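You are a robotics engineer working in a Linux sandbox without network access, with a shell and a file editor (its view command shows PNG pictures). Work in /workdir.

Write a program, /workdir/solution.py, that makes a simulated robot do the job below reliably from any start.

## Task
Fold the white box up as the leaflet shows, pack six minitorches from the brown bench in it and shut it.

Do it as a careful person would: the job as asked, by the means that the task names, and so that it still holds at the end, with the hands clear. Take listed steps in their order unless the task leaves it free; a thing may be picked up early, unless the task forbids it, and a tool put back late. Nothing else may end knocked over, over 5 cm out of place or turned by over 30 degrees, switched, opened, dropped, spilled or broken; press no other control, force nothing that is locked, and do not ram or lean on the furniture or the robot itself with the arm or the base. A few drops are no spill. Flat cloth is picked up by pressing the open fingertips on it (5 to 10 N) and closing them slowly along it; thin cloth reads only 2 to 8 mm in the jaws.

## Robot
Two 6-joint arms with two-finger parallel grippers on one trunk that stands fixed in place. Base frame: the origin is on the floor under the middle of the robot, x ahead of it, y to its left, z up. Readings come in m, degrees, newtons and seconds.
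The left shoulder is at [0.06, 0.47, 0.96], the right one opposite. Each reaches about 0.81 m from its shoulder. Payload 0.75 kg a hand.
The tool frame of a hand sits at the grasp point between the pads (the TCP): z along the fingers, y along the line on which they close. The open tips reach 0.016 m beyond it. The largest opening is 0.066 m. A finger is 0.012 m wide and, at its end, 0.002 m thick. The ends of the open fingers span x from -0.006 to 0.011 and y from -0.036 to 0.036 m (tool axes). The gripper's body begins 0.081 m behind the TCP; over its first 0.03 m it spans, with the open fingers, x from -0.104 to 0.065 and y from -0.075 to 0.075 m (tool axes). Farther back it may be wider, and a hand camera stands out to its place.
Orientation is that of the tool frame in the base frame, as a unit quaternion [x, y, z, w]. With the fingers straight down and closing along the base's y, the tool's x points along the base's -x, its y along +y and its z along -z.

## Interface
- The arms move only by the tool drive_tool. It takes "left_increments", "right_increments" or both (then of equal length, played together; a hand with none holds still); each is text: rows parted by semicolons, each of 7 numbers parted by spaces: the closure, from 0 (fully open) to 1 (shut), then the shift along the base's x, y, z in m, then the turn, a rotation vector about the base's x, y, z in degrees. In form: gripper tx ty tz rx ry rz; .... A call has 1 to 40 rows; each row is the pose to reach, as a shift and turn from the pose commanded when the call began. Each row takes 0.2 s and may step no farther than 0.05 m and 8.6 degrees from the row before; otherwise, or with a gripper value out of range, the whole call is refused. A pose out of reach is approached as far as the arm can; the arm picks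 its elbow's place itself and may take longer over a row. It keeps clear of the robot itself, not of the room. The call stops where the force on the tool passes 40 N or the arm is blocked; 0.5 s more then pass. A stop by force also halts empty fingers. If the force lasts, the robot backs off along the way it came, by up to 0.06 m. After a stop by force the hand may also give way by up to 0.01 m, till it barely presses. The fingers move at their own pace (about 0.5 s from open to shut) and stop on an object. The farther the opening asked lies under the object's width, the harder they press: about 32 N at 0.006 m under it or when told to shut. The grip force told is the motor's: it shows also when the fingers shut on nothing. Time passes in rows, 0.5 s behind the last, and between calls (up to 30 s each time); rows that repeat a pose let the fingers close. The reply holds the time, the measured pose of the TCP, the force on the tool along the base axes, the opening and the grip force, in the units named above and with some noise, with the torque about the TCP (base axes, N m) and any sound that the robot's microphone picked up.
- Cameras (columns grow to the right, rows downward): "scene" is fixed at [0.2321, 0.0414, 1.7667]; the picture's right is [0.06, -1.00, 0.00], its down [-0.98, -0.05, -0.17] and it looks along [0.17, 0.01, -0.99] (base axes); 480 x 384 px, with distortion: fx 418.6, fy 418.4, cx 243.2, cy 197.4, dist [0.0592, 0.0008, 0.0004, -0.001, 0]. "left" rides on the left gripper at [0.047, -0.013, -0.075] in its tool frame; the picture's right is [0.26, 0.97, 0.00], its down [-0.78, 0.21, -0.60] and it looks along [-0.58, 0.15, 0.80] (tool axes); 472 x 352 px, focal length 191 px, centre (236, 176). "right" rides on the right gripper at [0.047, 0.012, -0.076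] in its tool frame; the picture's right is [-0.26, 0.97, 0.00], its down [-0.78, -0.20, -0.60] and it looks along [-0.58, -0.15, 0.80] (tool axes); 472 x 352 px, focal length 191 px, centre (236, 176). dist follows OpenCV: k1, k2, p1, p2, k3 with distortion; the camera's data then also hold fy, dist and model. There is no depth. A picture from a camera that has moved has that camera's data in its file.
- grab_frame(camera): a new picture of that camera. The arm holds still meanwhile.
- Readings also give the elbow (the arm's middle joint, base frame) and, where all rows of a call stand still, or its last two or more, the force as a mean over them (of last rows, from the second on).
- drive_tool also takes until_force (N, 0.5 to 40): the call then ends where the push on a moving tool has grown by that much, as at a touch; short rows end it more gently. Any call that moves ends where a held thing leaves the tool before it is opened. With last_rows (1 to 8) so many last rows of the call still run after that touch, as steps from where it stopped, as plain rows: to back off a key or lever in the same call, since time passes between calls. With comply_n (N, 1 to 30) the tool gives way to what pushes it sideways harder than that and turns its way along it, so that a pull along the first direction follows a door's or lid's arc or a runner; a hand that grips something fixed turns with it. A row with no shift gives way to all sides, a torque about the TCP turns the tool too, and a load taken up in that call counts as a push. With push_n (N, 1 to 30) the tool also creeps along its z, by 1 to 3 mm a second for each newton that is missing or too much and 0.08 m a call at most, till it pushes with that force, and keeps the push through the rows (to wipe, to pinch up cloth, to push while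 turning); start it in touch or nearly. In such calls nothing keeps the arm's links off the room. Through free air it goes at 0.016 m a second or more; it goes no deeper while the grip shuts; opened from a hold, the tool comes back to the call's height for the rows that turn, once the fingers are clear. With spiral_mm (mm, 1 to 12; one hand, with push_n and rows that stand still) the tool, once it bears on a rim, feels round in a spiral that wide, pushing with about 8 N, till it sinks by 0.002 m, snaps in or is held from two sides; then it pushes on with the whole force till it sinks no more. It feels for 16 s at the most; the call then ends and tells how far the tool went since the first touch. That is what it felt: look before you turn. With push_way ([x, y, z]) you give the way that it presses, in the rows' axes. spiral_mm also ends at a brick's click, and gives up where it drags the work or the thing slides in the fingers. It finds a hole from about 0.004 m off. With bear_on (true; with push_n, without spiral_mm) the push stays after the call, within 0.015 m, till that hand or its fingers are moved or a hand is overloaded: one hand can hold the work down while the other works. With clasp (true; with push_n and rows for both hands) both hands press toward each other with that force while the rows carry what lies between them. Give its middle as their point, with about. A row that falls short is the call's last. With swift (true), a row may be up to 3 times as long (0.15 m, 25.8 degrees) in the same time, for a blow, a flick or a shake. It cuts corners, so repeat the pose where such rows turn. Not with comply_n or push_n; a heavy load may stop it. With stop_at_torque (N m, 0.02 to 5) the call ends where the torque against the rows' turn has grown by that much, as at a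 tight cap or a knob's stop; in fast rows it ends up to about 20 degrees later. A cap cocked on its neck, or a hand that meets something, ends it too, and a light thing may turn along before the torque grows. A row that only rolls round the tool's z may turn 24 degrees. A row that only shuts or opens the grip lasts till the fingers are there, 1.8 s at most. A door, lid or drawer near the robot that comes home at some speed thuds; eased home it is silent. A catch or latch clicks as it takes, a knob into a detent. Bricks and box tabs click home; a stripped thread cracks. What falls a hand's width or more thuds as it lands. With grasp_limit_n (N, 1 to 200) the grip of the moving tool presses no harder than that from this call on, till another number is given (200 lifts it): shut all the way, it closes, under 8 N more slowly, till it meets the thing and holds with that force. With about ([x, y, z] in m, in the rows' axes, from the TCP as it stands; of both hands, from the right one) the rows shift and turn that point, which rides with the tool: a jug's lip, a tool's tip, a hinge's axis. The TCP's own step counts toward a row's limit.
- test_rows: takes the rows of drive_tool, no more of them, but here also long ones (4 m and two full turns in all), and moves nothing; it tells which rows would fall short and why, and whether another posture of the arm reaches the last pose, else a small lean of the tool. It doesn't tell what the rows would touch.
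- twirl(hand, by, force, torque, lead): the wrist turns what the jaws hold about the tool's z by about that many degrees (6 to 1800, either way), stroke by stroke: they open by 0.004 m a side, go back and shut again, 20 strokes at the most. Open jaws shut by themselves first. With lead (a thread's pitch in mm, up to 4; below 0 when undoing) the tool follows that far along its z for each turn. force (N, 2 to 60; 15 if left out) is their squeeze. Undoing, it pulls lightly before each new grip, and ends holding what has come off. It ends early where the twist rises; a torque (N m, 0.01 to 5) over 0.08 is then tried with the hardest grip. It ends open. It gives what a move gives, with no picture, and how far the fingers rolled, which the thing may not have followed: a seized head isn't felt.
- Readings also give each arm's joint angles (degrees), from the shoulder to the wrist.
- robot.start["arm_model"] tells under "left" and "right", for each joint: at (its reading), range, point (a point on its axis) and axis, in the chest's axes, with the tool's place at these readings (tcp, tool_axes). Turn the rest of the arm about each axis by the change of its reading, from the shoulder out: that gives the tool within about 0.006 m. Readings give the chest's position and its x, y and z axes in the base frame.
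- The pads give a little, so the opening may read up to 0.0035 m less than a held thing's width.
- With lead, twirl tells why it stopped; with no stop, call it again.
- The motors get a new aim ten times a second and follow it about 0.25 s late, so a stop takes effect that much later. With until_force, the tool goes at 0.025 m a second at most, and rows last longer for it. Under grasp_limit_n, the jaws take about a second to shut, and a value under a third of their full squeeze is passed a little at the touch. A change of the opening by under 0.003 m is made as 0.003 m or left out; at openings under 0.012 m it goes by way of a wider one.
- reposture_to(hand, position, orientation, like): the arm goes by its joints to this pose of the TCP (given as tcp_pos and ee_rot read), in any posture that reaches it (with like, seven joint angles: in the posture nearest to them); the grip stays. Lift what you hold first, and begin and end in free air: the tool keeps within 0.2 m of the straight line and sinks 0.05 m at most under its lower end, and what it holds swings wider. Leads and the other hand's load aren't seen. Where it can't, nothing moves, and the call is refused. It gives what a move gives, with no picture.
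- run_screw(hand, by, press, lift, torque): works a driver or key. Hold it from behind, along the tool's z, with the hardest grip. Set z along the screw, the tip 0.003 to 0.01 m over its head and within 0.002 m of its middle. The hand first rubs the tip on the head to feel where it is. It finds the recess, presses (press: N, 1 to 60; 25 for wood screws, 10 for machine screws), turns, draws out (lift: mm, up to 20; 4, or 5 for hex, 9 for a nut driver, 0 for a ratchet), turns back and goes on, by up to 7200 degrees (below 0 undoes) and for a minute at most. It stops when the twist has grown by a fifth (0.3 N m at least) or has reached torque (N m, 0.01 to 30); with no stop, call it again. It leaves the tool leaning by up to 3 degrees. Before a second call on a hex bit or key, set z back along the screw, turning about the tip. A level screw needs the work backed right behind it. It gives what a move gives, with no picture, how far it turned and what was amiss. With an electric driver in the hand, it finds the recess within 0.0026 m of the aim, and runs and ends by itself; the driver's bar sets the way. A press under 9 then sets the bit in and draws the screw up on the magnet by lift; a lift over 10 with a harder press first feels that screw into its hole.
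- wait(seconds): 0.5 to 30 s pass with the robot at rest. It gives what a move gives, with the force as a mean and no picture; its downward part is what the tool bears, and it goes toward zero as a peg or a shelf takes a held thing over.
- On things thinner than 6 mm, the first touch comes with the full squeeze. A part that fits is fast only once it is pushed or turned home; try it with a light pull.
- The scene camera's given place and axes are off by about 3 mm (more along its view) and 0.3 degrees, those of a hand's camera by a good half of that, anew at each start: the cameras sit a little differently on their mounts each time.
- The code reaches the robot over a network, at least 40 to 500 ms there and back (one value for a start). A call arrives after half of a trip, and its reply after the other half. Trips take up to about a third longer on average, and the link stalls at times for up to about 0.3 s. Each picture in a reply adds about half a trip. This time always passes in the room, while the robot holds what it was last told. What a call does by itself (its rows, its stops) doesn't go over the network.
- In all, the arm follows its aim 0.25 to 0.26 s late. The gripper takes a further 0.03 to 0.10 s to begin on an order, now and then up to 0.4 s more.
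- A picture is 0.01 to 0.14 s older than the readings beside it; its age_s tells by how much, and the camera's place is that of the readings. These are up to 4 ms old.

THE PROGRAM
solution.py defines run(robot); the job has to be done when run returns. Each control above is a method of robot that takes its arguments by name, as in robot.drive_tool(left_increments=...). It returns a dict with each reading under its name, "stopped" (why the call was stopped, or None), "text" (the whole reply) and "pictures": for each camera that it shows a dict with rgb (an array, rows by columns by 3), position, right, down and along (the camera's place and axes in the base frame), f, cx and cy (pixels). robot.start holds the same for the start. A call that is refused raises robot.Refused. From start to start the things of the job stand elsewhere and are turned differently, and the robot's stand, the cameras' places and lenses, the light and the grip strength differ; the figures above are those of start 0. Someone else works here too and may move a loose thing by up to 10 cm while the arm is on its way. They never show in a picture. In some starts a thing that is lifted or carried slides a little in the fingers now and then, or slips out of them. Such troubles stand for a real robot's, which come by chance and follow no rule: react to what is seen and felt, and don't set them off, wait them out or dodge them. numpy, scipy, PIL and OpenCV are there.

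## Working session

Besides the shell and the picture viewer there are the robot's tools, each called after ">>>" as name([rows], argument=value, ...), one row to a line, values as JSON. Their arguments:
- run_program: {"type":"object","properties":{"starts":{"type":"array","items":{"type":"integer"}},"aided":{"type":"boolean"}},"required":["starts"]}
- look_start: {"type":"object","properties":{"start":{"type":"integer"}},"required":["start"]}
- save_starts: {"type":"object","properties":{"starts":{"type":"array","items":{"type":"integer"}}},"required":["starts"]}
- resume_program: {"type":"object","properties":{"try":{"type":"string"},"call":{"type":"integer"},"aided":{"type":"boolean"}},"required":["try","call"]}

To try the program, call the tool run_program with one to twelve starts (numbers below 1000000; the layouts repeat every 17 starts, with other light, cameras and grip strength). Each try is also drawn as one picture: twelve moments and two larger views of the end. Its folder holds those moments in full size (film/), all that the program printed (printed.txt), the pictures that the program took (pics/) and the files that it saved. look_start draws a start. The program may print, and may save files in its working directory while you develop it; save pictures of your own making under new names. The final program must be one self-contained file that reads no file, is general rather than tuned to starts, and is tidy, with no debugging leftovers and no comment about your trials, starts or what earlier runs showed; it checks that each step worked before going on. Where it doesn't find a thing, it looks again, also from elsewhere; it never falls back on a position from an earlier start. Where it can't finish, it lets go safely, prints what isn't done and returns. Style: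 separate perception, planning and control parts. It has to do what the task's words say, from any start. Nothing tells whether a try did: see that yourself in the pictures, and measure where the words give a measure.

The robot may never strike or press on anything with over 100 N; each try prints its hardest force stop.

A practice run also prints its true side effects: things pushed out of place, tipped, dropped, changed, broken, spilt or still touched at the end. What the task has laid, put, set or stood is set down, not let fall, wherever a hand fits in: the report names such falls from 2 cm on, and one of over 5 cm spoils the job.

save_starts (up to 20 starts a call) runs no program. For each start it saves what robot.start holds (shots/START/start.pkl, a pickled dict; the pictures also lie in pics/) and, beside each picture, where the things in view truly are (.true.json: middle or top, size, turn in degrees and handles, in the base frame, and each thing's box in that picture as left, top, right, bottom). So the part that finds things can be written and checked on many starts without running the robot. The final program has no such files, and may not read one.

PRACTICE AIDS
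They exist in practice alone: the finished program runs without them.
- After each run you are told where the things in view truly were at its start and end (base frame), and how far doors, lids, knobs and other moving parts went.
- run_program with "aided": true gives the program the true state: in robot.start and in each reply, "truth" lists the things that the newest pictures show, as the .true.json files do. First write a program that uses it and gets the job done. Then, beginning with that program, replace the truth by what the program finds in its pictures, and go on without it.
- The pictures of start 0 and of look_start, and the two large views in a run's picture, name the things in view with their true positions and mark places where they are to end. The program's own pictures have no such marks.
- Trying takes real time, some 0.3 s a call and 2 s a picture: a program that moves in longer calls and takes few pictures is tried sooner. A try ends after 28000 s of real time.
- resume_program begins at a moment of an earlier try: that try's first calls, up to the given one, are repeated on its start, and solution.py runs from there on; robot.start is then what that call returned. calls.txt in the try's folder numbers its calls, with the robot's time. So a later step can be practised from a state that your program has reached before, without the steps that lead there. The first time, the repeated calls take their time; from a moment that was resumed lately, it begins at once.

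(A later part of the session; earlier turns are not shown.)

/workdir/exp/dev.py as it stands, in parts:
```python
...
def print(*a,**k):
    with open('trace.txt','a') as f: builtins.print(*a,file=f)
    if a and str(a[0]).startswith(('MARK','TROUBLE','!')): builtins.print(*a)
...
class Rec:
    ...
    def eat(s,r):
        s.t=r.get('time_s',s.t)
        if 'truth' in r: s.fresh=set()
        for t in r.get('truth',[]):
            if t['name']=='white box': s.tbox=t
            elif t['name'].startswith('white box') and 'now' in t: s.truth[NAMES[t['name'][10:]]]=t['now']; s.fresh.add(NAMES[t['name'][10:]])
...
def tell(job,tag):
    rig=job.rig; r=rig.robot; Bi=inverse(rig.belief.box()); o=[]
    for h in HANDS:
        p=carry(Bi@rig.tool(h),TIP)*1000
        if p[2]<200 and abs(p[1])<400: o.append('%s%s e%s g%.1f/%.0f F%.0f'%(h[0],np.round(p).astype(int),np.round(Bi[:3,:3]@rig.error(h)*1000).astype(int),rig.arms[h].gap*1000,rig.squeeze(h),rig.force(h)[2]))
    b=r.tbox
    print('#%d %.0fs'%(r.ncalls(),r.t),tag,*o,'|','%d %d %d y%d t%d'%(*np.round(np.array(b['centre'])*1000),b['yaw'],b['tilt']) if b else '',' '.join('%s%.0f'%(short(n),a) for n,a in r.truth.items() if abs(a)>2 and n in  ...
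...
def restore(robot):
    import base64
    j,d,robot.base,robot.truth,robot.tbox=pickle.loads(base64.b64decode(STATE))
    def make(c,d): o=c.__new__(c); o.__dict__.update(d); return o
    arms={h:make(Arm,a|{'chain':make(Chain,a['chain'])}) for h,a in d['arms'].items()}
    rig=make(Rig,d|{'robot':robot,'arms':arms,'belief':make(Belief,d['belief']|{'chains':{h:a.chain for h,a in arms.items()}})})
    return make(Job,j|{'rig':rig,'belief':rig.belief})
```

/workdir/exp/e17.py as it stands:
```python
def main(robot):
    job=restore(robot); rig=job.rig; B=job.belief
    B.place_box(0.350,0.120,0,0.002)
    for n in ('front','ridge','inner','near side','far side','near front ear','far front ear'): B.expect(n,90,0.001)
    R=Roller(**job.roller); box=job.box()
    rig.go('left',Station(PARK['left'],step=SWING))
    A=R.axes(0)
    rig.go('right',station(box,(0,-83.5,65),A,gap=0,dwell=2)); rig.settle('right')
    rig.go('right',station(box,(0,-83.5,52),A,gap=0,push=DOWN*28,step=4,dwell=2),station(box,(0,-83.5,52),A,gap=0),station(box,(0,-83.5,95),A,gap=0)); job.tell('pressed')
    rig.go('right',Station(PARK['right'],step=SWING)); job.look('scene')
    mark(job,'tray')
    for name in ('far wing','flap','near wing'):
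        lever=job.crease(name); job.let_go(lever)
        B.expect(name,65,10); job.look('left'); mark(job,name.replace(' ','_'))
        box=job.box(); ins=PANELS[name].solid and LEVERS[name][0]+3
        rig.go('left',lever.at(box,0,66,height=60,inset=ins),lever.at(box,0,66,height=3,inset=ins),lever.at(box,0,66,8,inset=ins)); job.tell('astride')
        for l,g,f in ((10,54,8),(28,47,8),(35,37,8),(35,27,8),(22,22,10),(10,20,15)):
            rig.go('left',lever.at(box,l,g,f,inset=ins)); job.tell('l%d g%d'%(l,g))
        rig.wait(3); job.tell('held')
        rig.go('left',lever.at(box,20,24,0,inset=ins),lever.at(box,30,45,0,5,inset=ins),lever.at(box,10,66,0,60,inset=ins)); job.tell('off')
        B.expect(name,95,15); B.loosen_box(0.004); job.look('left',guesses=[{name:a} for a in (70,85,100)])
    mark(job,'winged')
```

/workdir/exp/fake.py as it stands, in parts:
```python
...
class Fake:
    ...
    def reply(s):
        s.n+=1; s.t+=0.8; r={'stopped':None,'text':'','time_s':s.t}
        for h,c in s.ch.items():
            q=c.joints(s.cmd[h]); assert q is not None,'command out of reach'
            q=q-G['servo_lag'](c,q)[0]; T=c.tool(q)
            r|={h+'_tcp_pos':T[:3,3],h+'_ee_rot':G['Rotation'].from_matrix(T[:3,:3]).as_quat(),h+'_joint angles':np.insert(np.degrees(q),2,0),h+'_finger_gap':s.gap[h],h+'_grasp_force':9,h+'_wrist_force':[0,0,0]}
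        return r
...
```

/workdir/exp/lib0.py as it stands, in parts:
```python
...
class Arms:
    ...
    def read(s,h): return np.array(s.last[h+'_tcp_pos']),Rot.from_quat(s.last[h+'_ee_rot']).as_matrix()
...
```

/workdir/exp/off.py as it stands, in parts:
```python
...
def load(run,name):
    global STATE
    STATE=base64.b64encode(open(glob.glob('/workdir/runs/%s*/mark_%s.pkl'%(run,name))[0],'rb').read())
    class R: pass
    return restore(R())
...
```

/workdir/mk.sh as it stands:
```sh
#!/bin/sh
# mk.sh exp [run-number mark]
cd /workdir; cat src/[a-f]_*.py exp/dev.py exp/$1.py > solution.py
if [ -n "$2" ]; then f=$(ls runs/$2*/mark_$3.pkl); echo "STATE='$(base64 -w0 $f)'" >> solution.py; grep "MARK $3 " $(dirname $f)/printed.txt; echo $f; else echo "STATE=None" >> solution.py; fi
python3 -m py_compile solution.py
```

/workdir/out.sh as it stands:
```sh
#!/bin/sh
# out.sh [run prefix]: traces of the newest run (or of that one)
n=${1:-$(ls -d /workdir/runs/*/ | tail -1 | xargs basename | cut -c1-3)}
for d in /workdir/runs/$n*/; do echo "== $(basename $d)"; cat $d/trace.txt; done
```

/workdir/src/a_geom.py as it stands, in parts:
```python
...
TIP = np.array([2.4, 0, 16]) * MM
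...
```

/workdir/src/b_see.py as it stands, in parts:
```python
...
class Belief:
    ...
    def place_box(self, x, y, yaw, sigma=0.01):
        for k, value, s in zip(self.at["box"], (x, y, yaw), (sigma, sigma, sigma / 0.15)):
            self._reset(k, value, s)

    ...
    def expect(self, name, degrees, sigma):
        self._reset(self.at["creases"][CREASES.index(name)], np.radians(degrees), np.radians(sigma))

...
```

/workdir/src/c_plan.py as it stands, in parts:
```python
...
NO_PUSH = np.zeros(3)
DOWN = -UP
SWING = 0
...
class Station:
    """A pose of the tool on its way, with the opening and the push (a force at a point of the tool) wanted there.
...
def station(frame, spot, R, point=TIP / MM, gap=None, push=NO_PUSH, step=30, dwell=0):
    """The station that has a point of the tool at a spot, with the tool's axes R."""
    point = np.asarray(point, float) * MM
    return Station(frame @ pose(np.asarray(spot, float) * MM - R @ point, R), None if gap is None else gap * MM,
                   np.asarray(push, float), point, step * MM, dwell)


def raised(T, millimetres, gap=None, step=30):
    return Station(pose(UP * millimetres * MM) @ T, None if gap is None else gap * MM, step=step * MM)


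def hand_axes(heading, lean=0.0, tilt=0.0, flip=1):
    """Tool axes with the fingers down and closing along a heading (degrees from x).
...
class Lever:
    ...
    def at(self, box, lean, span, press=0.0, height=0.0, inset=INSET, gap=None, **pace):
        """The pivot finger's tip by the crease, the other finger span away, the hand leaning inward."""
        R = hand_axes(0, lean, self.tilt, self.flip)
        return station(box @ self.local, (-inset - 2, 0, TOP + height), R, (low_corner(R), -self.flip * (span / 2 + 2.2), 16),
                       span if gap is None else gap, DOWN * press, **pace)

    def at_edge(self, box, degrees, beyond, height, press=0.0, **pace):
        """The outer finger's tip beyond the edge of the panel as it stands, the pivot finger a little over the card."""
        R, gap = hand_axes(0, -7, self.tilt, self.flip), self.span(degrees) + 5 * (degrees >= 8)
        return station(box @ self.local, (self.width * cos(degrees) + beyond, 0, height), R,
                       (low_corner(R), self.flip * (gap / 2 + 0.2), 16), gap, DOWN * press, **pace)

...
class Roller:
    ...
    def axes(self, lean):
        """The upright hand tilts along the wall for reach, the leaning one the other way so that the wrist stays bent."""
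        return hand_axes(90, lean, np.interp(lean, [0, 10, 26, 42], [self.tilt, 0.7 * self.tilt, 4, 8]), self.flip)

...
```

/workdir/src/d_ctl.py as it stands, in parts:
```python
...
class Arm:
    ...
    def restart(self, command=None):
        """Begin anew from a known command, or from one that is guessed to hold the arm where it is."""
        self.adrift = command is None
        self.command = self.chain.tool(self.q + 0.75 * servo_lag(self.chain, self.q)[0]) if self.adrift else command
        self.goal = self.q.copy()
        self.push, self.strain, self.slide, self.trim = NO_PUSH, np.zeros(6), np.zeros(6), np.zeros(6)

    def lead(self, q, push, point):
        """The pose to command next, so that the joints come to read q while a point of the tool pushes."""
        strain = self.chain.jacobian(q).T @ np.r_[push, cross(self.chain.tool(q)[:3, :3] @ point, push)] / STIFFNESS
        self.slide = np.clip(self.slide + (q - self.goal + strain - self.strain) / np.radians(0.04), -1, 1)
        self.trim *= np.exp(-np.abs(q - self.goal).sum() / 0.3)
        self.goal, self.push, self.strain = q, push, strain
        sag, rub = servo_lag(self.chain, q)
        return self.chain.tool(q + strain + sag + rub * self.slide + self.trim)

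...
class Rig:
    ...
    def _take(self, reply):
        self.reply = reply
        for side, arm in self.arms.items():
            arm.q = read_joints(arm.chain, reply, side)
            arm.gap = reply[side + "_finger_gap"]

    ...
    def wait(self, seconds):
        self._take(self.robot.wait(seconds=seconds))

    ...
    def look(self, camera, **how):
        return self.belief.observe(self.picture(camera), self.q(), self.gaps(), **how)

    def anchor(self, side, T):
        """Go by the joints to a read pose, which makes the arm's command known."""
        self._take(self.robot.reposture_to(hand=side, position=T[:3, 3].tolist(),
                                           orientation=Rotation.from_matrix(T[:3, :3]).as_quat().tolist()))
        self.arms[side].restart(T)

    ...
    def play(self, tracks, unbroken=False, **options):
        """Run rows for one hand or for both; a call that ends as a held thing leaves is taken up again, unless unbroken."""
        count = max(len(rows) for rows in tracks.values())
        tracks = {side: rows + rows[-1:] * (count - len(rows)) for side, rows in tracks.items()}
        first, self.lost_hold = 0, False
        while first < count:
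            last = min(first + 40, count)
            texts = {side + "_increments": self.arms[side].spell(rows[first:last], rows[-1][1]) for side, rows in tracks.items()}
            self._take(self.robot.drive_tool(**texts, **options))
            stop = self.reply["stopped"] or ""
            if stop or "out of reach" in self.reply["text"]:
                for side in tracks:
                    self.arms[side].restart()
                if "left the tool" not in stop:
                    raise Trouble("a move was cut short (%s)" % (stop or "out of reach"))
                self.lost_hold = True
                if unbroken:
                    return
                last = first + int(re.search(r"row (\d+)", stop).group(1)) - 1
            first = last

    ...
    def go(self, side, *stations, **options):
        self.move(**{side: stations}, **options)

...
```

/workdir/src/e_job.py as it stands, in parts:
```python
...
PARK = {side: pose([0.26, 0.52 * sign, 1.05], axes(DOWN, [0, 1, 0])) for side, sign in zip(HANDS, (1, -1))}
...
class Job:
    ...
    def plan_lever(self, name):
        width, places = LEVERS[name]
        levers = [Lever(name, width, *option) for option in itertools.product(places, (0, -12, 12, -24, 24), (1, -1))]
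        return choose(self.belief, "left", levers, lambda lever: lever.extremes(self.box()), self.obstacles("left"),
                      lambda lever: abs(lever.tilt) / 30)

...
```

>>> resume_program(try="037_start0", call=113, aided=true)

```text
start 0: the program ran to its end; ended at 519 s after 87 calls; force stops 0; side effects: none; picture: runs/039_start0/film.png
truly, at the start (base frame, m): white box middle [0.453, 0.084, 0.741], turned 4.0 degrees; minitorch middle [0.413, -0.22, 0.749], turned 10.0 degrees; white box inside top [0.453, 0.086, 0.743], turned 4.0 degrees; minitorch middle [0.619, -0.194, 0.749], turned 16.0 degrees; minitorch middle [0.356, -0.164, 0.749], turned -7.0 degrees; minitorch middle [0.314, -0.24, 0.749], turned 4.0 degrees; minitorch middle [0.605, -0.136, 0.749], turned -3.0 degrees; minitorch middle [0.457, -0.165, 0.749], turned -4.0 degrees; white box left side middle [0.328, 0.075, 0.741], turned to 0.0 degrees (shut 90.0, open 0.0); white box left back ear middle [0.32, 0.184, 0.741], turned to 0.0 degrees (shut 90.0, open 0.0); white box left front ear middle [0.336, -0.038, 0.741], turned to -0.0 degrees (shut 90.0, open 0.0); white box back wall middle [0.445, 0.194, 0.741], turned to -0.0 degrees (shut 90.0, open 0.0); white box front wall middle [0.462, -0.026, 0.741], turned to -0.0 degrees (shut 90.0, open 0.0); white box left lid wing middle [0.321, 0.294, 0.741], turned to 0.0 degrees (shut 90.0, open 0.0); white box wall top middle [0.464, -0.054, 0.741], turned to -0.0 degrees (shut 90.0, open 0.0); white box inner wall middle [0.466, -0.081, 0.741], turned to -0.0 degrees (shut 90.0, open 0.0)
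truly, at the end (base frame, m): white box middle [0.33, 0.114, 0.742], turned 9.0 degrees; minitorch middle [0.413, -0.22, 0.749], turned 10.0 degrees; white box inside top [0.329, 0.116, 0.743], turned 9.0 degrees; minitorch middle [0.619, -0.194, 0.749], turned 16.0 degrees; minitorch middle [0.356, -0.164, 0.749], turned -7.0 degrees; minitorch middle [0.314, -0.24, 0.749], turned 4.0 degrees; minitorch middle [0.605, -0.136, 0.749], turned -3.0 degrees; minitorch middle [0.457, -0.165, 0.749], turned -4.0 degrees; white box right lid wing middle [0.408, 0.35, 0.742], turned to -0.0 degrees (shut 90.0, open 0.0); white box right back ear middle [0.39, 0.215, 0.766], turned to 77.3 degrees (shut 90.0, open 0.0); white box lid middle [0.294, 0.328, 0.742], turned to 0.0 degrees (shut 90.0, open 0.0); white box back wall middle [0.312, 0.224, 0.742], turned to 0.0 degrees (shut 90.0, open 0.0); white box lid flap middle [0.278, 0.427, 0.742], turned to 0.1 degrees (shut 90.0, open 0.0); white box right side middle [0.43, 0.131, 0.766], turned to 88.7 degrees (shut 90.0, open 0.0); white box left back ear middle [0.24, 0.19, 0.766], turned to 76.8 degrees (shut 90.0, open 0.0); white box left lid wing middle [0.18, 0.312, 0.742], turned to 1.1 degrees (shut 90.0, open 0.0)
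truly, parts that move: white box left side turns from 90 (shut) to 0 (open) degrees: 0 at the start, 0 to 88.8 on the way, 88.8 at the end; white box left back ear turns from 90 (shut) to 0 (open) degrees: 0 at the start, 0 to 76.8 on the way, 76.8 at the end; white box left front ear turns from 90 (shut) to 0 (open) degrees: -0 at the start, -0 to -0 on the way, -0 at the end; white box back wall turns from 90 (shut) to 0 (open) degrees: -0 at the start, -0 to -0 on the way, 0 at the end; white box front wall turns from 90 (shut) to 0 (open) degrees: -0 at the start, -0 to 89.5 on the way, 89.5 at the end; white box left lid wing turns from 90 (shut) to 0 (open) degrees: 0 at the start, 0 to 1.1 on the way, 1.1 at the end; white box wall top turns from 90 (shut) to 0 (open) degrees: -0 at the start, -0 to 81.1 on the way, 81.1 at the end; white box inner wall turns from 90 (shut) to 0 (open) degrees: -0 at the start, -0 to 100.5 on the way, 98 at the end
MARK tray 120
TROUBLE the far wing does not come up
```

```bash
cd /workdir && ./out.sh
```

```text
== 039_start0
   #117 SAYS ['heard: click, click']
#117 328s pressed r[  0 -83  95] e[0 0 0] g0.0/23 F-6 | 351 122 741 y0 t0 NS89 NBE77 front90 ridge81 inner98 FS89 FBE77
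  see scene 0.61 [349.8 120.9] -0.0 front90(0) ridge90(0) inner90(0) NS90(0) NFE90(0) NBE78(4) FS90(0) FFE90(0) FBE80(3)
MARK tray 120
  see left 0.83 [349.7 121. ] 0.0 front90(0) ridge90(0) inner90(0) NS90(0) NFE90(0) NBE78(4) FS90(0) FFE90(0) FBE80(3)
#127 346s pinched l[114 208   2] e[2 3 0] g37.0/0 F-5 | 348 121 742 y2 t0 NBE77 FS89 FBE77
#128 354s stroke l[ 94 210   5] e[-12   5 -11] g6.4/0 F2 | 342 119 742 y5 t0 NBE77 FS89 FBE77
  see left 0.87 [340.  117.5] 4.5 front90(0) ridge90(0) inner90(0) NS90(0) NFE90(0) NBE78(4) FS90(0) FFE90(0) FBE80(3) FW2(6)
#136 367s pinched l[116 208   4] e[3 3 3] g36.7/1 F-5 | 340 118 742 y5 t0 NBE77 FS89 FBE77
#137 374s stroke l[ 96 211   8] e[-11   6  -8] g5.9/0 F2 | 337 117 742 y6 t0 NBE77 FS89 FBE77
  see left 0.85 [335.3 117. ] 5.8 front90(0) ridge90(0) inner90(0) NS90(0) NFE90(0) NBE78(4) FS90(0) FFE90(0) FBE80(3) FW5(9)
#145 387s pinched l[115 207   5] e[3 2 4] g36.7/0 F-5 | 337 117 742 y6 t0 NBE77 FS89 FBE77
#146 394s stroke l[ 97 209   9] e[-9  4 -6] g4.2/0 F4 | 335 116 742 y7 t0 NBE77 FS89 FBE77
  see left 0.85 [333.6 115.6] 6.6 front90(0) ridge90(0) inner90(0) NS90(0) NFE90(0) NBE78(4) FS90(0) FFE90(0) FBE80(3)
#154 408s pinched l[116 207   6] e[3 2 4] g35.8/0 F-5 | 335 116 741 y7 t0 NBE77 FS89 FBE77
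#155 415s stroke l[ 97 210  10] e[-9  5 -6] g6.4/0 F4 | 334 116 742 y8 t0 NBE77 FS89 FBE77
  see left 0.87 [332.5 114.3] 7.1 front90(0) ridge90(0) inner90(0) NS90(0) NFE90(0) NBE78(4) FS90(0) FFE90(0) FBE80(3) FW-6(7)
#163 429s pinched l[116 207   6] e[3 2 4] g36.1/0 F-3 | 334 115 742 y8 t0 NBE77 FS89 FBE77
#164 436s stroke l[ 98 209  10] e[-8  4 -5] g4.2/0 F2 | 333 115 741 y8 t0 NBE77 FS89 FBE77
  see left 0.84 [330.8 117. ] 7.8 front90(0) ridge90(0) inner90(0) NS90(0) NFE90(0) NBE78(4) FS90(0) FFE90(0) FBE80(3) FW8(6)
#171 448s pinched l[115 207   9] e[3 2 6] g35.8/0 F-5 | 333 115 741 y8 t0 NBE77 FS89 FBE77
#172 455s stroke l[ 98 211  11] e[-8  6 -4] g5.3/0 F3 | 333 115 742 y8 t0 NBE77 FS89 FBE77
  see left 0.87 [331.1 113.9] 7.7 front90(0) ridge90(0) inner90(0) NS90(0) NFE90(0) NBE78(4) FS90(0) FFE90(0) FBE80(3) FW-7(4)
#180 468s pinched l[116 207   6] e[3 2 5] g36.7/0 F-5 | 333 115 742 y8 t0 NBE77 FS89 FBE77
#181 475s stroke l[ 98 209  10] e[-9  4 -6] g5.3/0 F3 | 332 115 742 y8 t0 NBE77 FS89 FBE77
  see left 0.84 [330.2 114.8] 8.2 front90(0) ridge90(0) inner90(0) NS90(0) NFE90(0) NBE78(4) FS90(0) FFE90(0) FBE80(3)
#189 488s pinched l[116 207   6] e[3 2 5] g36.7/0 F-4 | 332 115 742 y9 t0 NBE77 FS89 FBE77
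#190 496s stroke l[ 99 209  11] e[-8  4 -4] g3.6/0 F3 | 331 115 741 y9 t0 NBE77 FS89 FBE77
  see left 0.86 [329.2 113.7] 8.5 front90(0) ridge90(0) inner90(0) NS90(0) NFE90(0) NBE78(4) FS90(0) FFE90(0) FBE80(3) FW-5(7)
#198 509s pinched l[116 207   6] e[4 2 4] g36.7/0 F-4 | 331 115 741 y9 t0 NBE77 FS89 FBE77
#199 516s stroke l[ 99 210  11] e[-7  5 -4] g3.9/0 F3 | 330 114 742 y9 t0 NBE77 FS89 FBE77
TROUBLE the far wing does not come up
```

```bash
cd /workdir && python3 - <<'E'
s=open('src/d_ctl.py').read()
old=s[s.index("            if stop or \"out of reach\" in self.reply[\"text\"]:"):s.index("                if \"left the tool\" not in stop:")]
new='''            if stop or "out of reach" in self.reply["text"]:
                for side, arm in self.arms.items():
                    tracks.setdefault(side, [arm.holding()] * count)
                    arm.restart()
'''
s=s.replace(old,new)
s=s.replace('''        self.push, self.strain, self.slide, self.trim = NO_PUSH, np.zeros(6), np.zeros(6), np.zeros(6)
''','''        self.push, self.point = NO_PUSH, TIP
        self.strain, self.slide, self.trim = np.zeros((3, 6))

    def holding(self):
        """The row that keeps the arm as it is meant to be."""
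        return self.goal, self.asked_gap, self.push, self.point
''')
s=s.replace("self.goal, self.push, self.strain = q, push, strain","self.goal, self.push, self.point, self.strain = q, push, point, strain")
open('src/d_ctl.py','w').write(s)
s=open('exp/e17.py').read()
s=s.replace("    rig.go('left',Station(PARK['left'],step=SWING))","    for a in rig.arms.values(): a.point=TIP; a.adrift=True\n    rig.anchor('left',PARK['left'])")
s=s.replace("rig.go('right',station(box,(0,-83.5,65),A,gap=0,dwell=2))","rig.go('right',station(box,(0,-83.5,65),A,gap=0,dwell=2,step=0))")
s=s.replace("push=DOWN*28,step=4,dwell=2","push=DOWN*30,step=4,dwell=15")
open('exp/e17.py','w').write(s)
E
./mk.sh e17 037 rolled
```

```text
MARK rolled 113
runs/037_start0/mark_rolled.pkl
```

>>> resume_program(try="037_start0", call=113, aided=true)

```text
start 0: the program ran to its end; ended at 326 s after 5 calls; force stops 1, the hardest at 41 N; side effects: none; picture: runs/040_start0/film.png
truly, at the start (base frame, m): white box middle [0.453, 0.084, 0.741], turned 4.0 degrees; minitorch middle [0.413, -0.22, 0.749], turned 10.0 degrees; white box inside top [0.453, 0.086, 0.743], turned 4.0 degrees; minitorch middle [0.619, -0.194, 0.749], turned 16.0 degrees; minitorch middle [0.356, -0.164, 0.749], turned -7.0 degrees; minitorch middle [0.314, -0.24, 0.749], turned 4.0 degrees; minitorch middle [0.605, -0.136, 0.749], turned -3.0 degrees; minitorch middle [0.457, -0.165, 0.749], turned -4.0 degrees; white box left side middle [0.328, 0.075, 0.741], turned to 0.0 degrees (shut 90.0, open 0.0); white box left back ear middle [0.32, 0.184, 0.741], turned to 0.0 degrees (shut 90.0, open 0.0); white box left front ear middle [0.336, -0.038, 0.741], turned to -0.0 degrees (shut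 90.0, open 0.0); white box back wall middle [0.445, 0.194, 0.741], turned to -0.0 degrees (shut 90.0, open 0.0); white box front wall middle [0.462, -0.026, 0.741], turned to -0.0 degrees (shut 90.0, open 0.0); white box left lid wing middle [0.321, 0.294, 0.741], turned to 0.0 degrees (shut 90.0, open 0.0); white box wall top middle [0.464, -0.054, 0.741], turned to -0.0 degrees (shut 90.0, open 0.0); white box inner wall middle [0.466, -0.081, 0.741], turned to -0.0 degrees (shut 90.0, open 0.0)
truly, at the end (base frame, m): white box middle [0.351, 0.125, 0.742], turned 0.0 degrees; minitorch middle [0.413, -0.22, 0.749], turned 10.0 degrees; white box inside top [0.351, 0.127, 0.743], turned 0.0 degrees; minitorch middle [0.619, -0.194, 0.749], turned 16.0 degrees; minitorch middle [0.356, -0.164, 0.749], turned -7.0 degrees; minitorch middle [0.314, -0.24, 0.749], turned 4.0 degrees; minitorch middle [0.605, -0.136, 0.749], turned -3.0 degrees; minitorch middle [0.457, -0.165, 0.749], turned -4.0 degrees; white box wall top middle [0.351, 0.041, 0.79], turned to 81.1 degrees (shut 90.0, open 0.0); white box inner wall middle [0.351, 0.045, 0.767], turned to 98.0 degrees (shut 90.0, open 0.0); white box front wall middle [0.351, 0.038, 0.766], turned to 89.5 degrees (shut 90.0, open 0.0); white box left side middle [0.249, 0.125, 0.766], turned to 88.9 degrees (shut 90.0, open 0.0); white box right side middle [0.453, 0.125, 0.766], turned to 88.8 degrees (shut 90.0, open 0.0); white box left back ear middle [0.275, 0.214, 0.766], turned to 76.8 degrees (shut 90.0, open 0.0); white box right back ear middle [0.427, 0.214, 0.766], turned to 77.3 degrees (shut 90.0, open 0.0); white box back wall middle [0.351, 0.236, 0.742], turned to -0.2 degrees (shut 90.0, open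 0.0)
truly, parts that move: white box left side turns from 90 (shut) to 0 (open) degrees: 0 at the start, 0 to 88.9 on the way, 88.9 at the end; white box left back ear turns from 90 (shut) to 0 (open) degrees: 0 at the start, 0 to 76.8 on the way, 76.8 at the end; white box left front ear turns from 90 (shut) to 0 (open) degrees: -0 at the start, -0 to -0 on the way, -0 at the end; white box back wall turns from 90 (shut) to 0 (open) degrees: -0 at the start, -0.2 to -0 on the way, -0.2 at the end; white box front wall turns from 90 (shut) to 0 (open) degrees: -0 at the start, -0 to 89.5 on the way, 89.5 at the end; white box left lid wing turns from 90 (shut) to 0 (open) degrees: 0 at the start, 0 to 0 on the way, 0 at the end; white box wall top turns from 90 (shut) to 0 (open) degrees: -0 at the start, -0 to 81.1 on the way, 81.1 at the end; white box inner wall turns from 90 (shut) to 0 (open) degrees: -0 at the start, -0 to 100.5 on the way, 98 at the end
TROUBLE a move was cut short (stopped in row 8 (right hand): the force on the tool passed its limit at 41 N (the readings are from after the stop); the commanded pose is now the measured one)
```

```bash
cd /workdir && ./out.sh | sed 's/front90(0) ridge90(0) inner90(0) NS90(0) NFE90(0)//; s/FS90(0) FFE90(0)//'
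```

```text
== 040_start0
   #118 SAYS ['heard: click, click', 'stopped in row 8 (right hand): the force on the tool passed its limit at 41 N (the readings are from after the']
TROUBLE a move was cut short (stopped in row 8 (right hand): the force on the tool passed its limit at 41 N (the readings are from after the stop); the commanded pose is now the measured one)
```

```bash
cd /workdir && python3 - <<'E'
s=open('exp/e17.py').read()
s=s.replace("A=R.axes(0)","A=hand_axes(0,16,0,1)")
s=s.replace("push=DOWN*30,step=4,dwell=15","push=DOWN*24,step=4,dwell=10").replace(",52)",",53)").replace("-83.5","-82.5")
open('exp/e17.py','w').write(s)
E
./mk.sh e17 037 rolled
```

```text
MARK rolled 113
runs/037_start0/mark_rolled.pkl
```

>>> resume_program(try="037_start0", call=113, aided=true)

```text
start 0: the program ran to its end; ended at 510 s after 75 calls; force stops 0; side effects: none; picture: runs/041_start0/film.png
truly, at the start (base frame, m): white box middle [0.453, 0.084, 0.741], turned 4.0 degrees; minitorch middle [0.413, -0.22, 0.749], turned 10.0 degrees; white box inside top [0.453, 0.086, 0.743], turned 4.0 degrees; minitorch middle [0.619, -0.194, 0.749], turned 16.0 degrees; minitorch middle [0.356, -0.164, 0.749], turned -7.0 degrees; minitorch middle [0.314, -0.24, 0.749], turned 4.0 degrees; minitorch middle [0.605, -0.136, 0.749], turned -3.0 degrees; minitorch middle [0.457, -0.165, 0.749], turned -4.0 degrees; white box left side middle [0.328, 0.075, 0.741], turned to 0.0 degrees (shut 90.0, open 0.0); white box left back ear middle [0.32, 0.184, 0.741], turned to 0.0 degrees (shut 90.0, open 0.0); white box left front ear middle [0.336, -0.038, 0.741], turned to -0.0 degrees (shut 90.0, open 0.0); white box back wall middle [0.445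, 0.194, 0.741], turned to -0.0 degrees (shut 90.0, open 0.0); white box front wall middle [0.462, -0.026, 0.741], turned to -0.0 degrees (shut 90.0, open 0.0); white box left lid wing middle [0.321, 0.294, 0.741], turned to 0.0 degrees (shut 90.0, open 0.0); white box wall top middle [0.464, -0.054, 0.741], turned to -0.0 degrees (shut 90.0, open 0.0); white box inner wall middle [0.466, -0.081, 0.741], turned to -0.0 degrees (shut 90.0, open 0.0)
truly, at the end (base frame, m): white box middle [0.329, 0.126, 0.742], turned 8.0 degrees; minitorch middle [0.413, -0.22, 0.749], turned 10.0 degrees; white box inside top [0.329, 0.128, 0.743], turned 8.0 degrees; minitorch middle [0.619, -0.194, 0.749], turned 16.0 degrees; minitorch middle [0.356, -0.164, 0.749], turned -7.0 degrees; minitorch middle [0.314, -0.24, 0.749], turned 4.0 degrees; minitorch middle [0.605, -0.136, 0.749], turned -3.0 degrees; minitorch middle [0.457, -0.165, 0.749], turned -4.0 degrees; white box right lid wing middle [0.403, 0.357, 0.759], turned to 69.2 degrees (shut 90.0, open 0.0); white box right back ear middle [0.392, 0.224, 0.766], turned to 77.2 degrees (shut 90.0, open 0.0); white box lid middle [0.3, 0.34, 0.741], turned to 0.0 degrees (shut 90.0, open 0.0); white box back wall middle [0.314, 0.236, 0.742], turned to -0.0 degrees (shut 90.0, open 0.0); white box lid flap middle [0.287, 0.44, 0.742], turned to 0.3 degrees (shut 90.0, open 0.0); white box right side middle [0.43, 0.139, 0.766], turned to 89.2 degrees (shut 90.0, open 0.0); white box left back ear middle [0.242, 0.204, 0.766], turned to 76.7 degrees (shut 90.0, open 0.0); white box left lid wing middle [0.185, 0.328, 0.742], turned to 1.0 degrees (shut 90.0, open 0.0)
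truly, parts that move: white box left side turns from 90 (shut) to 0 (open) degrees: 0 at the start, 0 to 89.2 on the way, 89.2 at the end; white box left back ear turns from 90 (shut) to 0 (open) degrees: 0 at the start, 0 to 76.8 on the way, 76.7 at the end; white box left front ear turns from 90 (shut) to 0 (open) degrees: -0 at the start, -0 to -0 on the way, -0 at the end; white box back wall turns from 90 (shut) to 0 (open) degrees: -0 at the start, -0.2 to -0 on the way, -0 at the end; white box front wall turns from 90 (shut) to 0 (open) degrees: -0 at the start, -0 to 89.5 on the way, 89.4 at the end; white box left lid wing turns from 90 (shut) to 0 (open) degrees: 0 at the start, 0 to 1.1 on the way, 1 at the end; white box wall top turns from 90 (shut) to 0 (open) degrees: -0 at the start, -0 to 89.8 on the way, 89.8 at the end; white box inner wall turns from 90 (shut) to 0 (open) degrees: -0 at the start, -0 to 100.5 on the way, 89.3 at the end
MARK tray 119
TROUBLE the far wing does not come up
```

```bash
cd /workdir && ./out.sh | sed 's/front90(0) ridge90(0) inner90(0) NS90(0) NFE90(0)//; s/FS90(0) FFE90(0)//'
```

```text
== 041_start0
   #117 SAYS ['heard: click, click']
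#117 330s pressed r[  0 -84  95] e[ 0 -1  0] g0.0/24 F-6 | 350 120 741 y0 t0 NS89 NBE77 front89 ridge90 inner89 FS89 FBE77
  see scene 0.60 [349.4 120.2] -0.2  NBE78(4)  FBE80(3)
MARK tray 119
  see left 0.87 [349.3 120.2] -0.1  NBE78(4)  FBE80(3)
#124 346s pinched l[113 206   1] e[1 1 0] g45.6/6 F12 | 349 119 742 y1 t0 NBE77 FS89 FBE77
#125 353s stroke l[ 91 204   4] e[-14  -1 -15] g2.2/0 F19 | 349 120 742 y1 t0 NBE77 FS89 FBE77
  see left 0.91 [347.2 121.2] 0.7  NBE78(4)  FBE80(3) FW-3(5)
#132 366s pinched l[115 207   1] e[3 2 0] g46.2/8 F12 | 347 121 742 y1 t0 NBE77 FS89 FBE77
#133 373s stroke l[ 91 205   4] e[-14   0 -15] g2.5/0 F20 | 347 121 742 y1 t0 NBE77 FS89 FBE77
  see left 0.88 [344.6 123.2] 1.3  NBE78(4)  FBE80(3)
#141 386s pinched l[114 206   1] e[2 1 0] g46.2/9 F11 | 344 122 742 y2 t0 NBE77 FS89 FBE77
#142 393s stroke l[ 92 205   4] e[-13   0 -14] g3.4/0 F18 | 345 123 742 y2 t0 NBE77 FS89 FBE77
  see left 0.85 [342.9 124.1] 1.8  NBE78(4)  FBE80(3)
#150 407s pinched l[114 207   1] e[2 2 0] g45.9/9 F11 | 343 123 742 y3 t0 NBE77 FS89 FBE77
#151 414s stroke l[ 91 205   4] e[-14   0 -14] g3.6/0 F22 | 343 123 742 y3 t0 NBE77 FS89 FBE77
  see left 0.92 [341.3 124.2] 2.6  NBE78(4)  FBE80(3)
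#159 427s pinched l[114 206   1] e[2 1 0] g47.0/8 F12 | 341 124 742 y3 t0 NBE77 FS89 FBE77 FW2
#160 434s stroke l[ 92 205   4] e[-14   0 -15] g3.6/0 F14 | 342 124 742 y3 t0 NBE77 FS89 FBE77 FW3
  see left 0.92 [339.3 125.9] 3.1  NBE78(4)  FBE80(3)
#168 448s pinched l[116 206   1] e[3 1 0] g44.5/8 F11 | 339 125 742 y4 t0 NBE77 FS89 FBE77 FW5
#169 455s stroke l[ 93 205   4] e[-12   0 -14] g2.8/0 F16 | 341 126 742 y4 t0 NBE77 FS89 FBE77 FW10
  see left 0.88 [335.1 130.1] 4.2  NBE78(4)  FBE80(3) FW18(4)
#174 465s pinched l[112 208   3] e[1 3 0] g48.2/8 F11 | 337 127 742 y5 t0 NBE77 FS89 FBE77 FW14
#175 472s stroke l[106 208  17] e[ 1  3 -3] g40.6/8 F28 | 337 127 742 y5 t0 NBE77 FS89 FBE77 FW58
  see left 0.89 [331.4 125.5] 5.1  NBE78(4)  FBE80(3) FW32(2)
#180 482s pinched l[110 207   3] e[0 2 0] g42.0/8 F13 | 332 125 742 y5 t0 NBE77 FS89 FBE77 FW32
#181 489s stroke l[102 207  14] e[-1  2 -4] g31.4/7 F26 | 332 125 742 y5 t0 NBE77 FS89 FBE77 FW83
  see left 0.89 [327.5 125.6] 6.3  NBE78(4)  FBE80(3) FW49(1)
#186 500s pinched l[100 207   2] e[-5  2 -1] g25.2/6 F18 | 329 125 742 y7 t0 NBE77 FS89 FBE77 FW65
#187 506s stroke l[ 97 205   4] e[-6  0 -7] g4.5/0 F22 | 332 125 742 y7 t0 NBE77 FS89 FBE77 FW123
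TROUBLE the far wing does not come up
```

```bash
cd /workdir && tail -3 runs/041_start0/calls.txt && cat >> exp/dev.py <<'E'
def resync(job,base):
    """go on from a call that has no mark"""
    rig=job.rig; r=rig.robot; r.base=base; rig._take(r.start)
    for a in rig.arms.values(): a.restart(); a.asked_gap=a.gap if a.gap>0.012 else 0
    r.eat(r.start); b=r.tbox; job.belief.place_box(b['centre'][0],b['centre'][1],np.radians(b['yaw']),0.002)
E
cat > exp/e18.py <<'E'
def main(robot):
    job=restore(robot); rig=job.rig; B=job.belief; resync(job,188)
    name='far wing'; B.expect(name,69,3)
    lever=job.plan_lever(name)
    rig.go('left',raised(lever.at_edge(job.box(),0,5,75).T,0,66,SWING)); job.look('left')
    box=job.box(); ins=43
    rig.go('left',lever.at(box,0,66,height=60,inset=ins),lever.at(box,0,66,height=3,inset=ins),lever.at(box,0,66,12,inset=ins)); job.tell('astride')
    for l,g,f in ((10,54,12),(28,47,12),(35,37,12),(35,27,12),(22,22,12),(10,20,15)):
        rig.go('left',lever.at(box,l,g,f,inset=ins),grasp_limit_n=20); job.tell('l%d g%d'%(l,g))
    rig.wait(3); job.tell('held')
    rig.go('left',lever.at(box,20,24,0,inset=ins),lever.at(box,30,45,0,5,inset=ins),lever.at(box,10,66,0,60,inset=ins)); job.tell('off')
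E
./mk.sh e18 041 tray
```

```text
186 499.6 s drive_tool
187 506.5 s drive_tool
188 509.6 s drive_tool
MARK tray 119
runs/041_start0/mark_tray.pkl
```

>>> resume_program(try="041_start0", call=188, aided=true)

```text
start 0: the program ran to its end; ended at 529 s after 12 calls; force stops 0; side effects: none; picture: runs/042_start0/film.png
truly, at the start (base frame, m): white box middle [0.453, 0.084, 0.741], turned 4.0 degrees; minitorch middle [0.413, -0.22, 0.749], turned 10.0 degrees; white box inside top [0.453, 0.086, 0.743], turned 4.0 degrees; minitorch middle [0.619, -0.194, 0.749], turned 16.0 degrees; minitorch middle [0.356, -0.164, 0.749], turned -7.0 degrees; minitorch middle [0.314, -0.24, 0.749], turned 4.0 degrees; minitorch middle [0.605, -0.136, 0.749], turned -3.0 degrees; minitorch middle [0.457, -0.165, 0.749], turned -4.0 degrees; white box left side middle [0.328, 0.075, 0.741], turned to 0.0 degrees (shut 90.0, open 0.0); white box left back ear middle [0.32, 0.184, 0.741], turned to 0.0 degrees (shut 90.0, open 0.0); white box left front ear middle [0.336, -0.038, 0.741], turned to -0.0 degrees (shut 90.0, open 0.0); white box back wall middle [0.445, 0.194, 0.741], turned to -0.0 degrees (shut 90.0, open 0.0); white box front wall middle [0.462, -0.026, 0.741], turned to -0.0 degrees (shut 90.0, open 0.0); white box left lid wing middle [0.321, 0.294, 0.741], turned to 0.0 degrees (shut 90.0, open 0.0); white box wall top middle [0.464, -0.054, 0.741], turned to -0.0 degrees (shut 90.0, open 0.0); white box inner wall middle [0.466, -0.081, 0.741], turned to -0.0 degrees (shut 90.0, open 0.0)
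truly, at the end (base frame, m): white box middle [0.316, 0.115, 0.742], turned 15.0 degrees; minitorch middle [0.413, -0.22, 0.749], turned 10.0 degrees; white box inside top [0.316, 0.117, 0.743], turned 15.0 degrees; minitorch middle [0.619, -0.194, 0.749], turned 16.0 degrees; minitorch middle [0.356, -0.164, 0.749], turned -7.0 degrees; minitorch middle [0.314, -0.24, 0.749], turned 4.0 degrees; minitorch middle [0.605, -0.136, 0.749], turned -3.0 degrees; minitorch middle [0.457, -0.165, 0.749], turned -4.0 degrees; white box right lid wing middle [0.36, 0.354, 0.759], turned to 69.2 degrees (shut 90.0, open 0.0); white box right back ear middle [0.366, 0.22, 0.766], turned to 77.2 degrees (shut 90.0, open 0.0); white box lid middle [0.261, 0.324, 0.741], turned to 0.0 degrees (shut 90.0, open 0.0); white box back wall middle [0.288, 0.222, 0.742], turned to -0.0 degrees (shut 90.0, open 0.0); white box lid flap middle [0.235, 0.422, 0.742], turned to 0.4 degrees (shut 90.0, open 0.0); white box right side middle [0.415, 0.141, 0.766], turned to 89.2 degrees (shut 90.0, open 0.0); white box left back ear middle [0.22, 0.182, 0.766], turned to 76.7 degrees (shut 90.0, open 0.0); white box left lid wing middle [0.148, 0.297, 0.742], turned to 1.0 degrees (shut 90.0, open 0.0)
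truly, parts that move: white box left side turns from 90 (shut) to 0 (open) degrees: 0 at the start, 0 to 89.2 on the way, 89.2 at the end; white box left back ear turns from 90 (shut) to 0 (open) degrees: 0 at the start, 0 to 76.8 on the way, 76.7 at the end; white box left front ear turns from 90 (shut) to 0 (open) degrees: -0 at the start, -0 to -0 on the way, -0 at the end; white box back wall turns from 90 (shut) to 0 (open) degrees: -0 at the start, -0.2 to -0 on the way, -0 at the end; white box front wall turns from 90 (shut) to 0 (open) degrees: -0 at the start, -0 to 89.5 on the way, 89.4 at the end; white box left lid wing turns from 90 (shut) to 0 (open) degrees: 0 at the start, 0 to 1.1 on the way, 1 at the end; white box wall top turns from 90 (shut) to 0 (open) degrees: -0 at the start, -0 to 89.8 on the way, 89.8 at the end; white box inner wall turns from 90 (shut) to 0 (open) degrees: -0 at the start, -0 to 100.5 on the way, 89.3 at the end
```

```bash
cd /workdir && ./out.sh | sed 's/front90(0) ridge90(0) inner90(0) NS90(0) NFE90(0)//; s/FS90(0) FFE90(0)//'
```

```text
== 042_start0
  see left 0.70 [328.9 127. ] 7.5  NBE78(4)  FBE79(3) FW73(1)
#192 514s astride l[ 86 207   2] e[-1  2  0] g66.1/1 F21 | 329 126 742 y8 t0 NBE77 FS89 FBE77 FW69
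#193 515s l10 g54 l[ 81 207   7] e[ 0  2 -1] g53.8/1 F8 | 330 126 742 y8 t0 NBE77 FS89 FBE77 FW82
#194 517s l28 g47 l[ 77 207  15] e[2 2 0] g48.7/0 F4 | 331 126 742 y8 t0 NBE77 FS89 FBE77 FW101
#195 518s l35 g37 l[ 72 207  14] e[ 3  2 -1] g35.8/0 F12 | 327 123 742 y10 t0 NBE77 FS89 FBE77 FW103
#196 519s l35 g27 l[ 68 207  11] e[3 2 0] g26.6/0 F10 | 326 122 742 y11 t0 NBE77 FS89 FBE77 FW113
#197 521s l22 g22 l[ 65 205   7] e[0 0 0] g21.0/1 F1 | 317 116 741 y14 t0 NBE77 FS89 FBE77 FW85
#198 522s l10 g20 l[ 65 205   4] e[0 0 0] g20.4/0 F19 | 317 116 742 y14 t0 NBE77 FS89 FBE77 FW77
#199 526s held l[ 65 205   4] e[0 0 0] g20.7/0 F19 | 317 116 742 y14 t0 NBE77 FS89 FBE77 FW76
#200 529s off l[ 86 204  70] e[-1 -1  1] g65.8/0 F-5 | 316 115 742 y15 t0 NBE77 FS89 FBE77 FW69
```

```bash
cd /workdir && ls shots/0 shots/0/pics && python3 - <<'E'
import json,glob,numpy as np,pickle
for s in range(17):
    T={}
    for f in glob.glob('shots/%d/pics/*.true.json'%s):
        d=json.load(open(f)); d=d if isinstance(d,list) else d.get('things',d)
        for t in d:
            if t['name']=='minitorch': T[tuple(t['centre'])]=t['yaw']
    st=pickle.load(open('shots/%d/start.pkl'%s,'rb'))
    print(s,len(T),' '.join('(%.2f,%.2f,%d|%.2f)'%(c[0],c[1],y,np.hypot(c[0]-0.06,c[1]+0.47)) for c,y in sorted(T.items())), np.round(st['chest position'],3))
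E
```

```text
shots/0:
pics
start.pkl

shots/0/pics:
000_left.json
000_left.png
000_left.true.json
000_right.json
000_right.png
000_right.true.json
000_scene.json
000_scene.png
000_scene.true.json
0 6 (0.31,-0.24,4|0.34) (0.36,-0.16,-7|0.43) (0.41,-0.22,10|0.43) (0.46,-0.17,-4|0.50) (0.60,-0.14,-3|0.64) (0.62,-0.19,16|0.62) [-0.   -0.    0.96]
1 6 (0.33,-0.17,0|0.40) (0.33,-0.23,5|0.36) (0.46,-0.17,-4|0.50) (0.46,-0.23,1|0.47) (0.55,-0.14,1|0.60) (0.57,-0.23,2|0.56) [ 0.   -0.    0.96]
2 6 (0.31,-0.12,-16|0.43) (0.36,-0.06,-1|0.51) (0.42,-0.13,-12|0.49) (0.45,-0.04,-4|0.58) (0.55,-0.07,5|0.63) (0.61,-0.14,-22|0.64) [ 0.   -0.    0.96]
3 6 (0.31,0.02,11|0.55) (0.35,-0.07,-33|0.50) (0.43,-0.14,19|0.50) (0.45,-0.04,-2|0.58) (0.59,0.02,21|0.72) (0.59,-0.09,11|0.65) [-0.   -0.    0.96]
4 6 (0.31,-0.11,1|0.44) (0.40,-0.16,-12|0.46) (0.41,-0.23,-4|0.42) (0.41,-0.10,-7|0.51) (0.50,-0.17,-7|0.53) (0.65,-0.13,22|0.68) [-0.    0.    0.96]
5 6 (0.37,-0.08,-11|0.50) (0.38,-0.16,14|0.45) (0.49,-0.17,-2|0.53) (0.54,-0.08,31|0.61) (0.54,0.00,2|0.67) (0.64,-0.08,27|0.70) [-0.   -0.    0.96]
6 6 (0.31,-0.11,7|0.43) (0.35,-0.17,18|0.41) (0.46,-0.19,-4|0.49) (0.47,-0.10,-6|0.55) (0.57,-0.16,15|0.60) (0.61,-0.09,6|0.67) [-0.   -0.    0.96]
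7 6 (0.32,-0.02,3|0.52) (0.35,-0.12,9|0.46) (0.44,-0.06,3|0.55) (0.47,-0.15,1|0.52) (0.56,-0.01,2|0.68) (0.57,-0.07,5|0.65) [-0.    0.    0.96]
8 6 (0.32,-0.23,-3|0.35) (0.32,-0.16,8|0.41) (0.44,-0.25,16|0.44) (0.47,-0.14,-22|0.52) (0.59,-0.13,-2|0.63) (0.60,-0.21,-24|0.61) [ 0.   -0.    0.96]
9 6 (0.29,-0.02,13|0.51) (0.30,-0.12,-11|0.43) (0.41,-0.17,22|0.46) (0.41,-0.08,14|0.52) (0.52,-0.17,2|0.55) (0.53,-0.03,30|0.65) [0.   0.   0.96]
10 6 (0.32,-0.05,4|0.49) (0.33,-0.14,14|0.42) (0.41,-0.06,-1|0.54) (0.46,-0.12,10|0.53) (0.56,-0.07,-7|0.65) (0.59,-0.13,-19|0.63) [ 0.   -0.    0.96]
11 6 (0.33,-0.19,17|0.38) (0.35,-0.08,-14|0.48) (0.42,-0.19,-1|0.46) (0.46,-0.10,-7|0.54) (0.54,-0.24,18|0.53) (0.61,-0.12,14|0.65) [ 0.   -0.    0.96]
12 6 (0.33,-0.26,-19|0.34) (0.36,-0.20,4|0.40) (0.43,-0.28,-9|0.42) (0.46,-0.19,4|0.49) (0.58,-0.10,-10|0.64) (0.62,-0.27,-19|0.60) [-0.   -0.    0.96]
13 6 (0.32,-0.11,-26|0.44) (0.35,-0.18,15|0.41) (0.45,-0.17,18|0.49) (0.49,-0.07,-1|0.59) (0.54,-0.23,-25|0.54) (0.55,-0.15,12|0.58) [-0.    0.    0.96]
14 6 (0.31,-0.12,-27|0.43) (0.32,-0.21,-2|0.36) (0.42,-0.24,14|0.43) (0.45,-0.14,21|0.51) (0.57,-0.25,7|0.56) (0.60,-0.17,1|0.62) [0.   0.   0.96]
15 6 (0.32,-0.13,-11|0.43) (0.35,-0.24,20|0.37) (0.45,-0.16,0|0.50) (0.45,-0.24,19|0.46) (0.59,-0.25,-14|0.58) (0.60,-0.15,18|0.63) [0.   0.   0.96]
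16 6 (0.32,-0.12,9|0.44) (0.32,-0.20,7|0.38) (0.45,-0.13,-11|0.51) (0.47,-0.21,-2|0.48) (0.56,-0.13,0|0.60) (0.63,-0.21,0|0.63) [-0.    0.    0.96]
```

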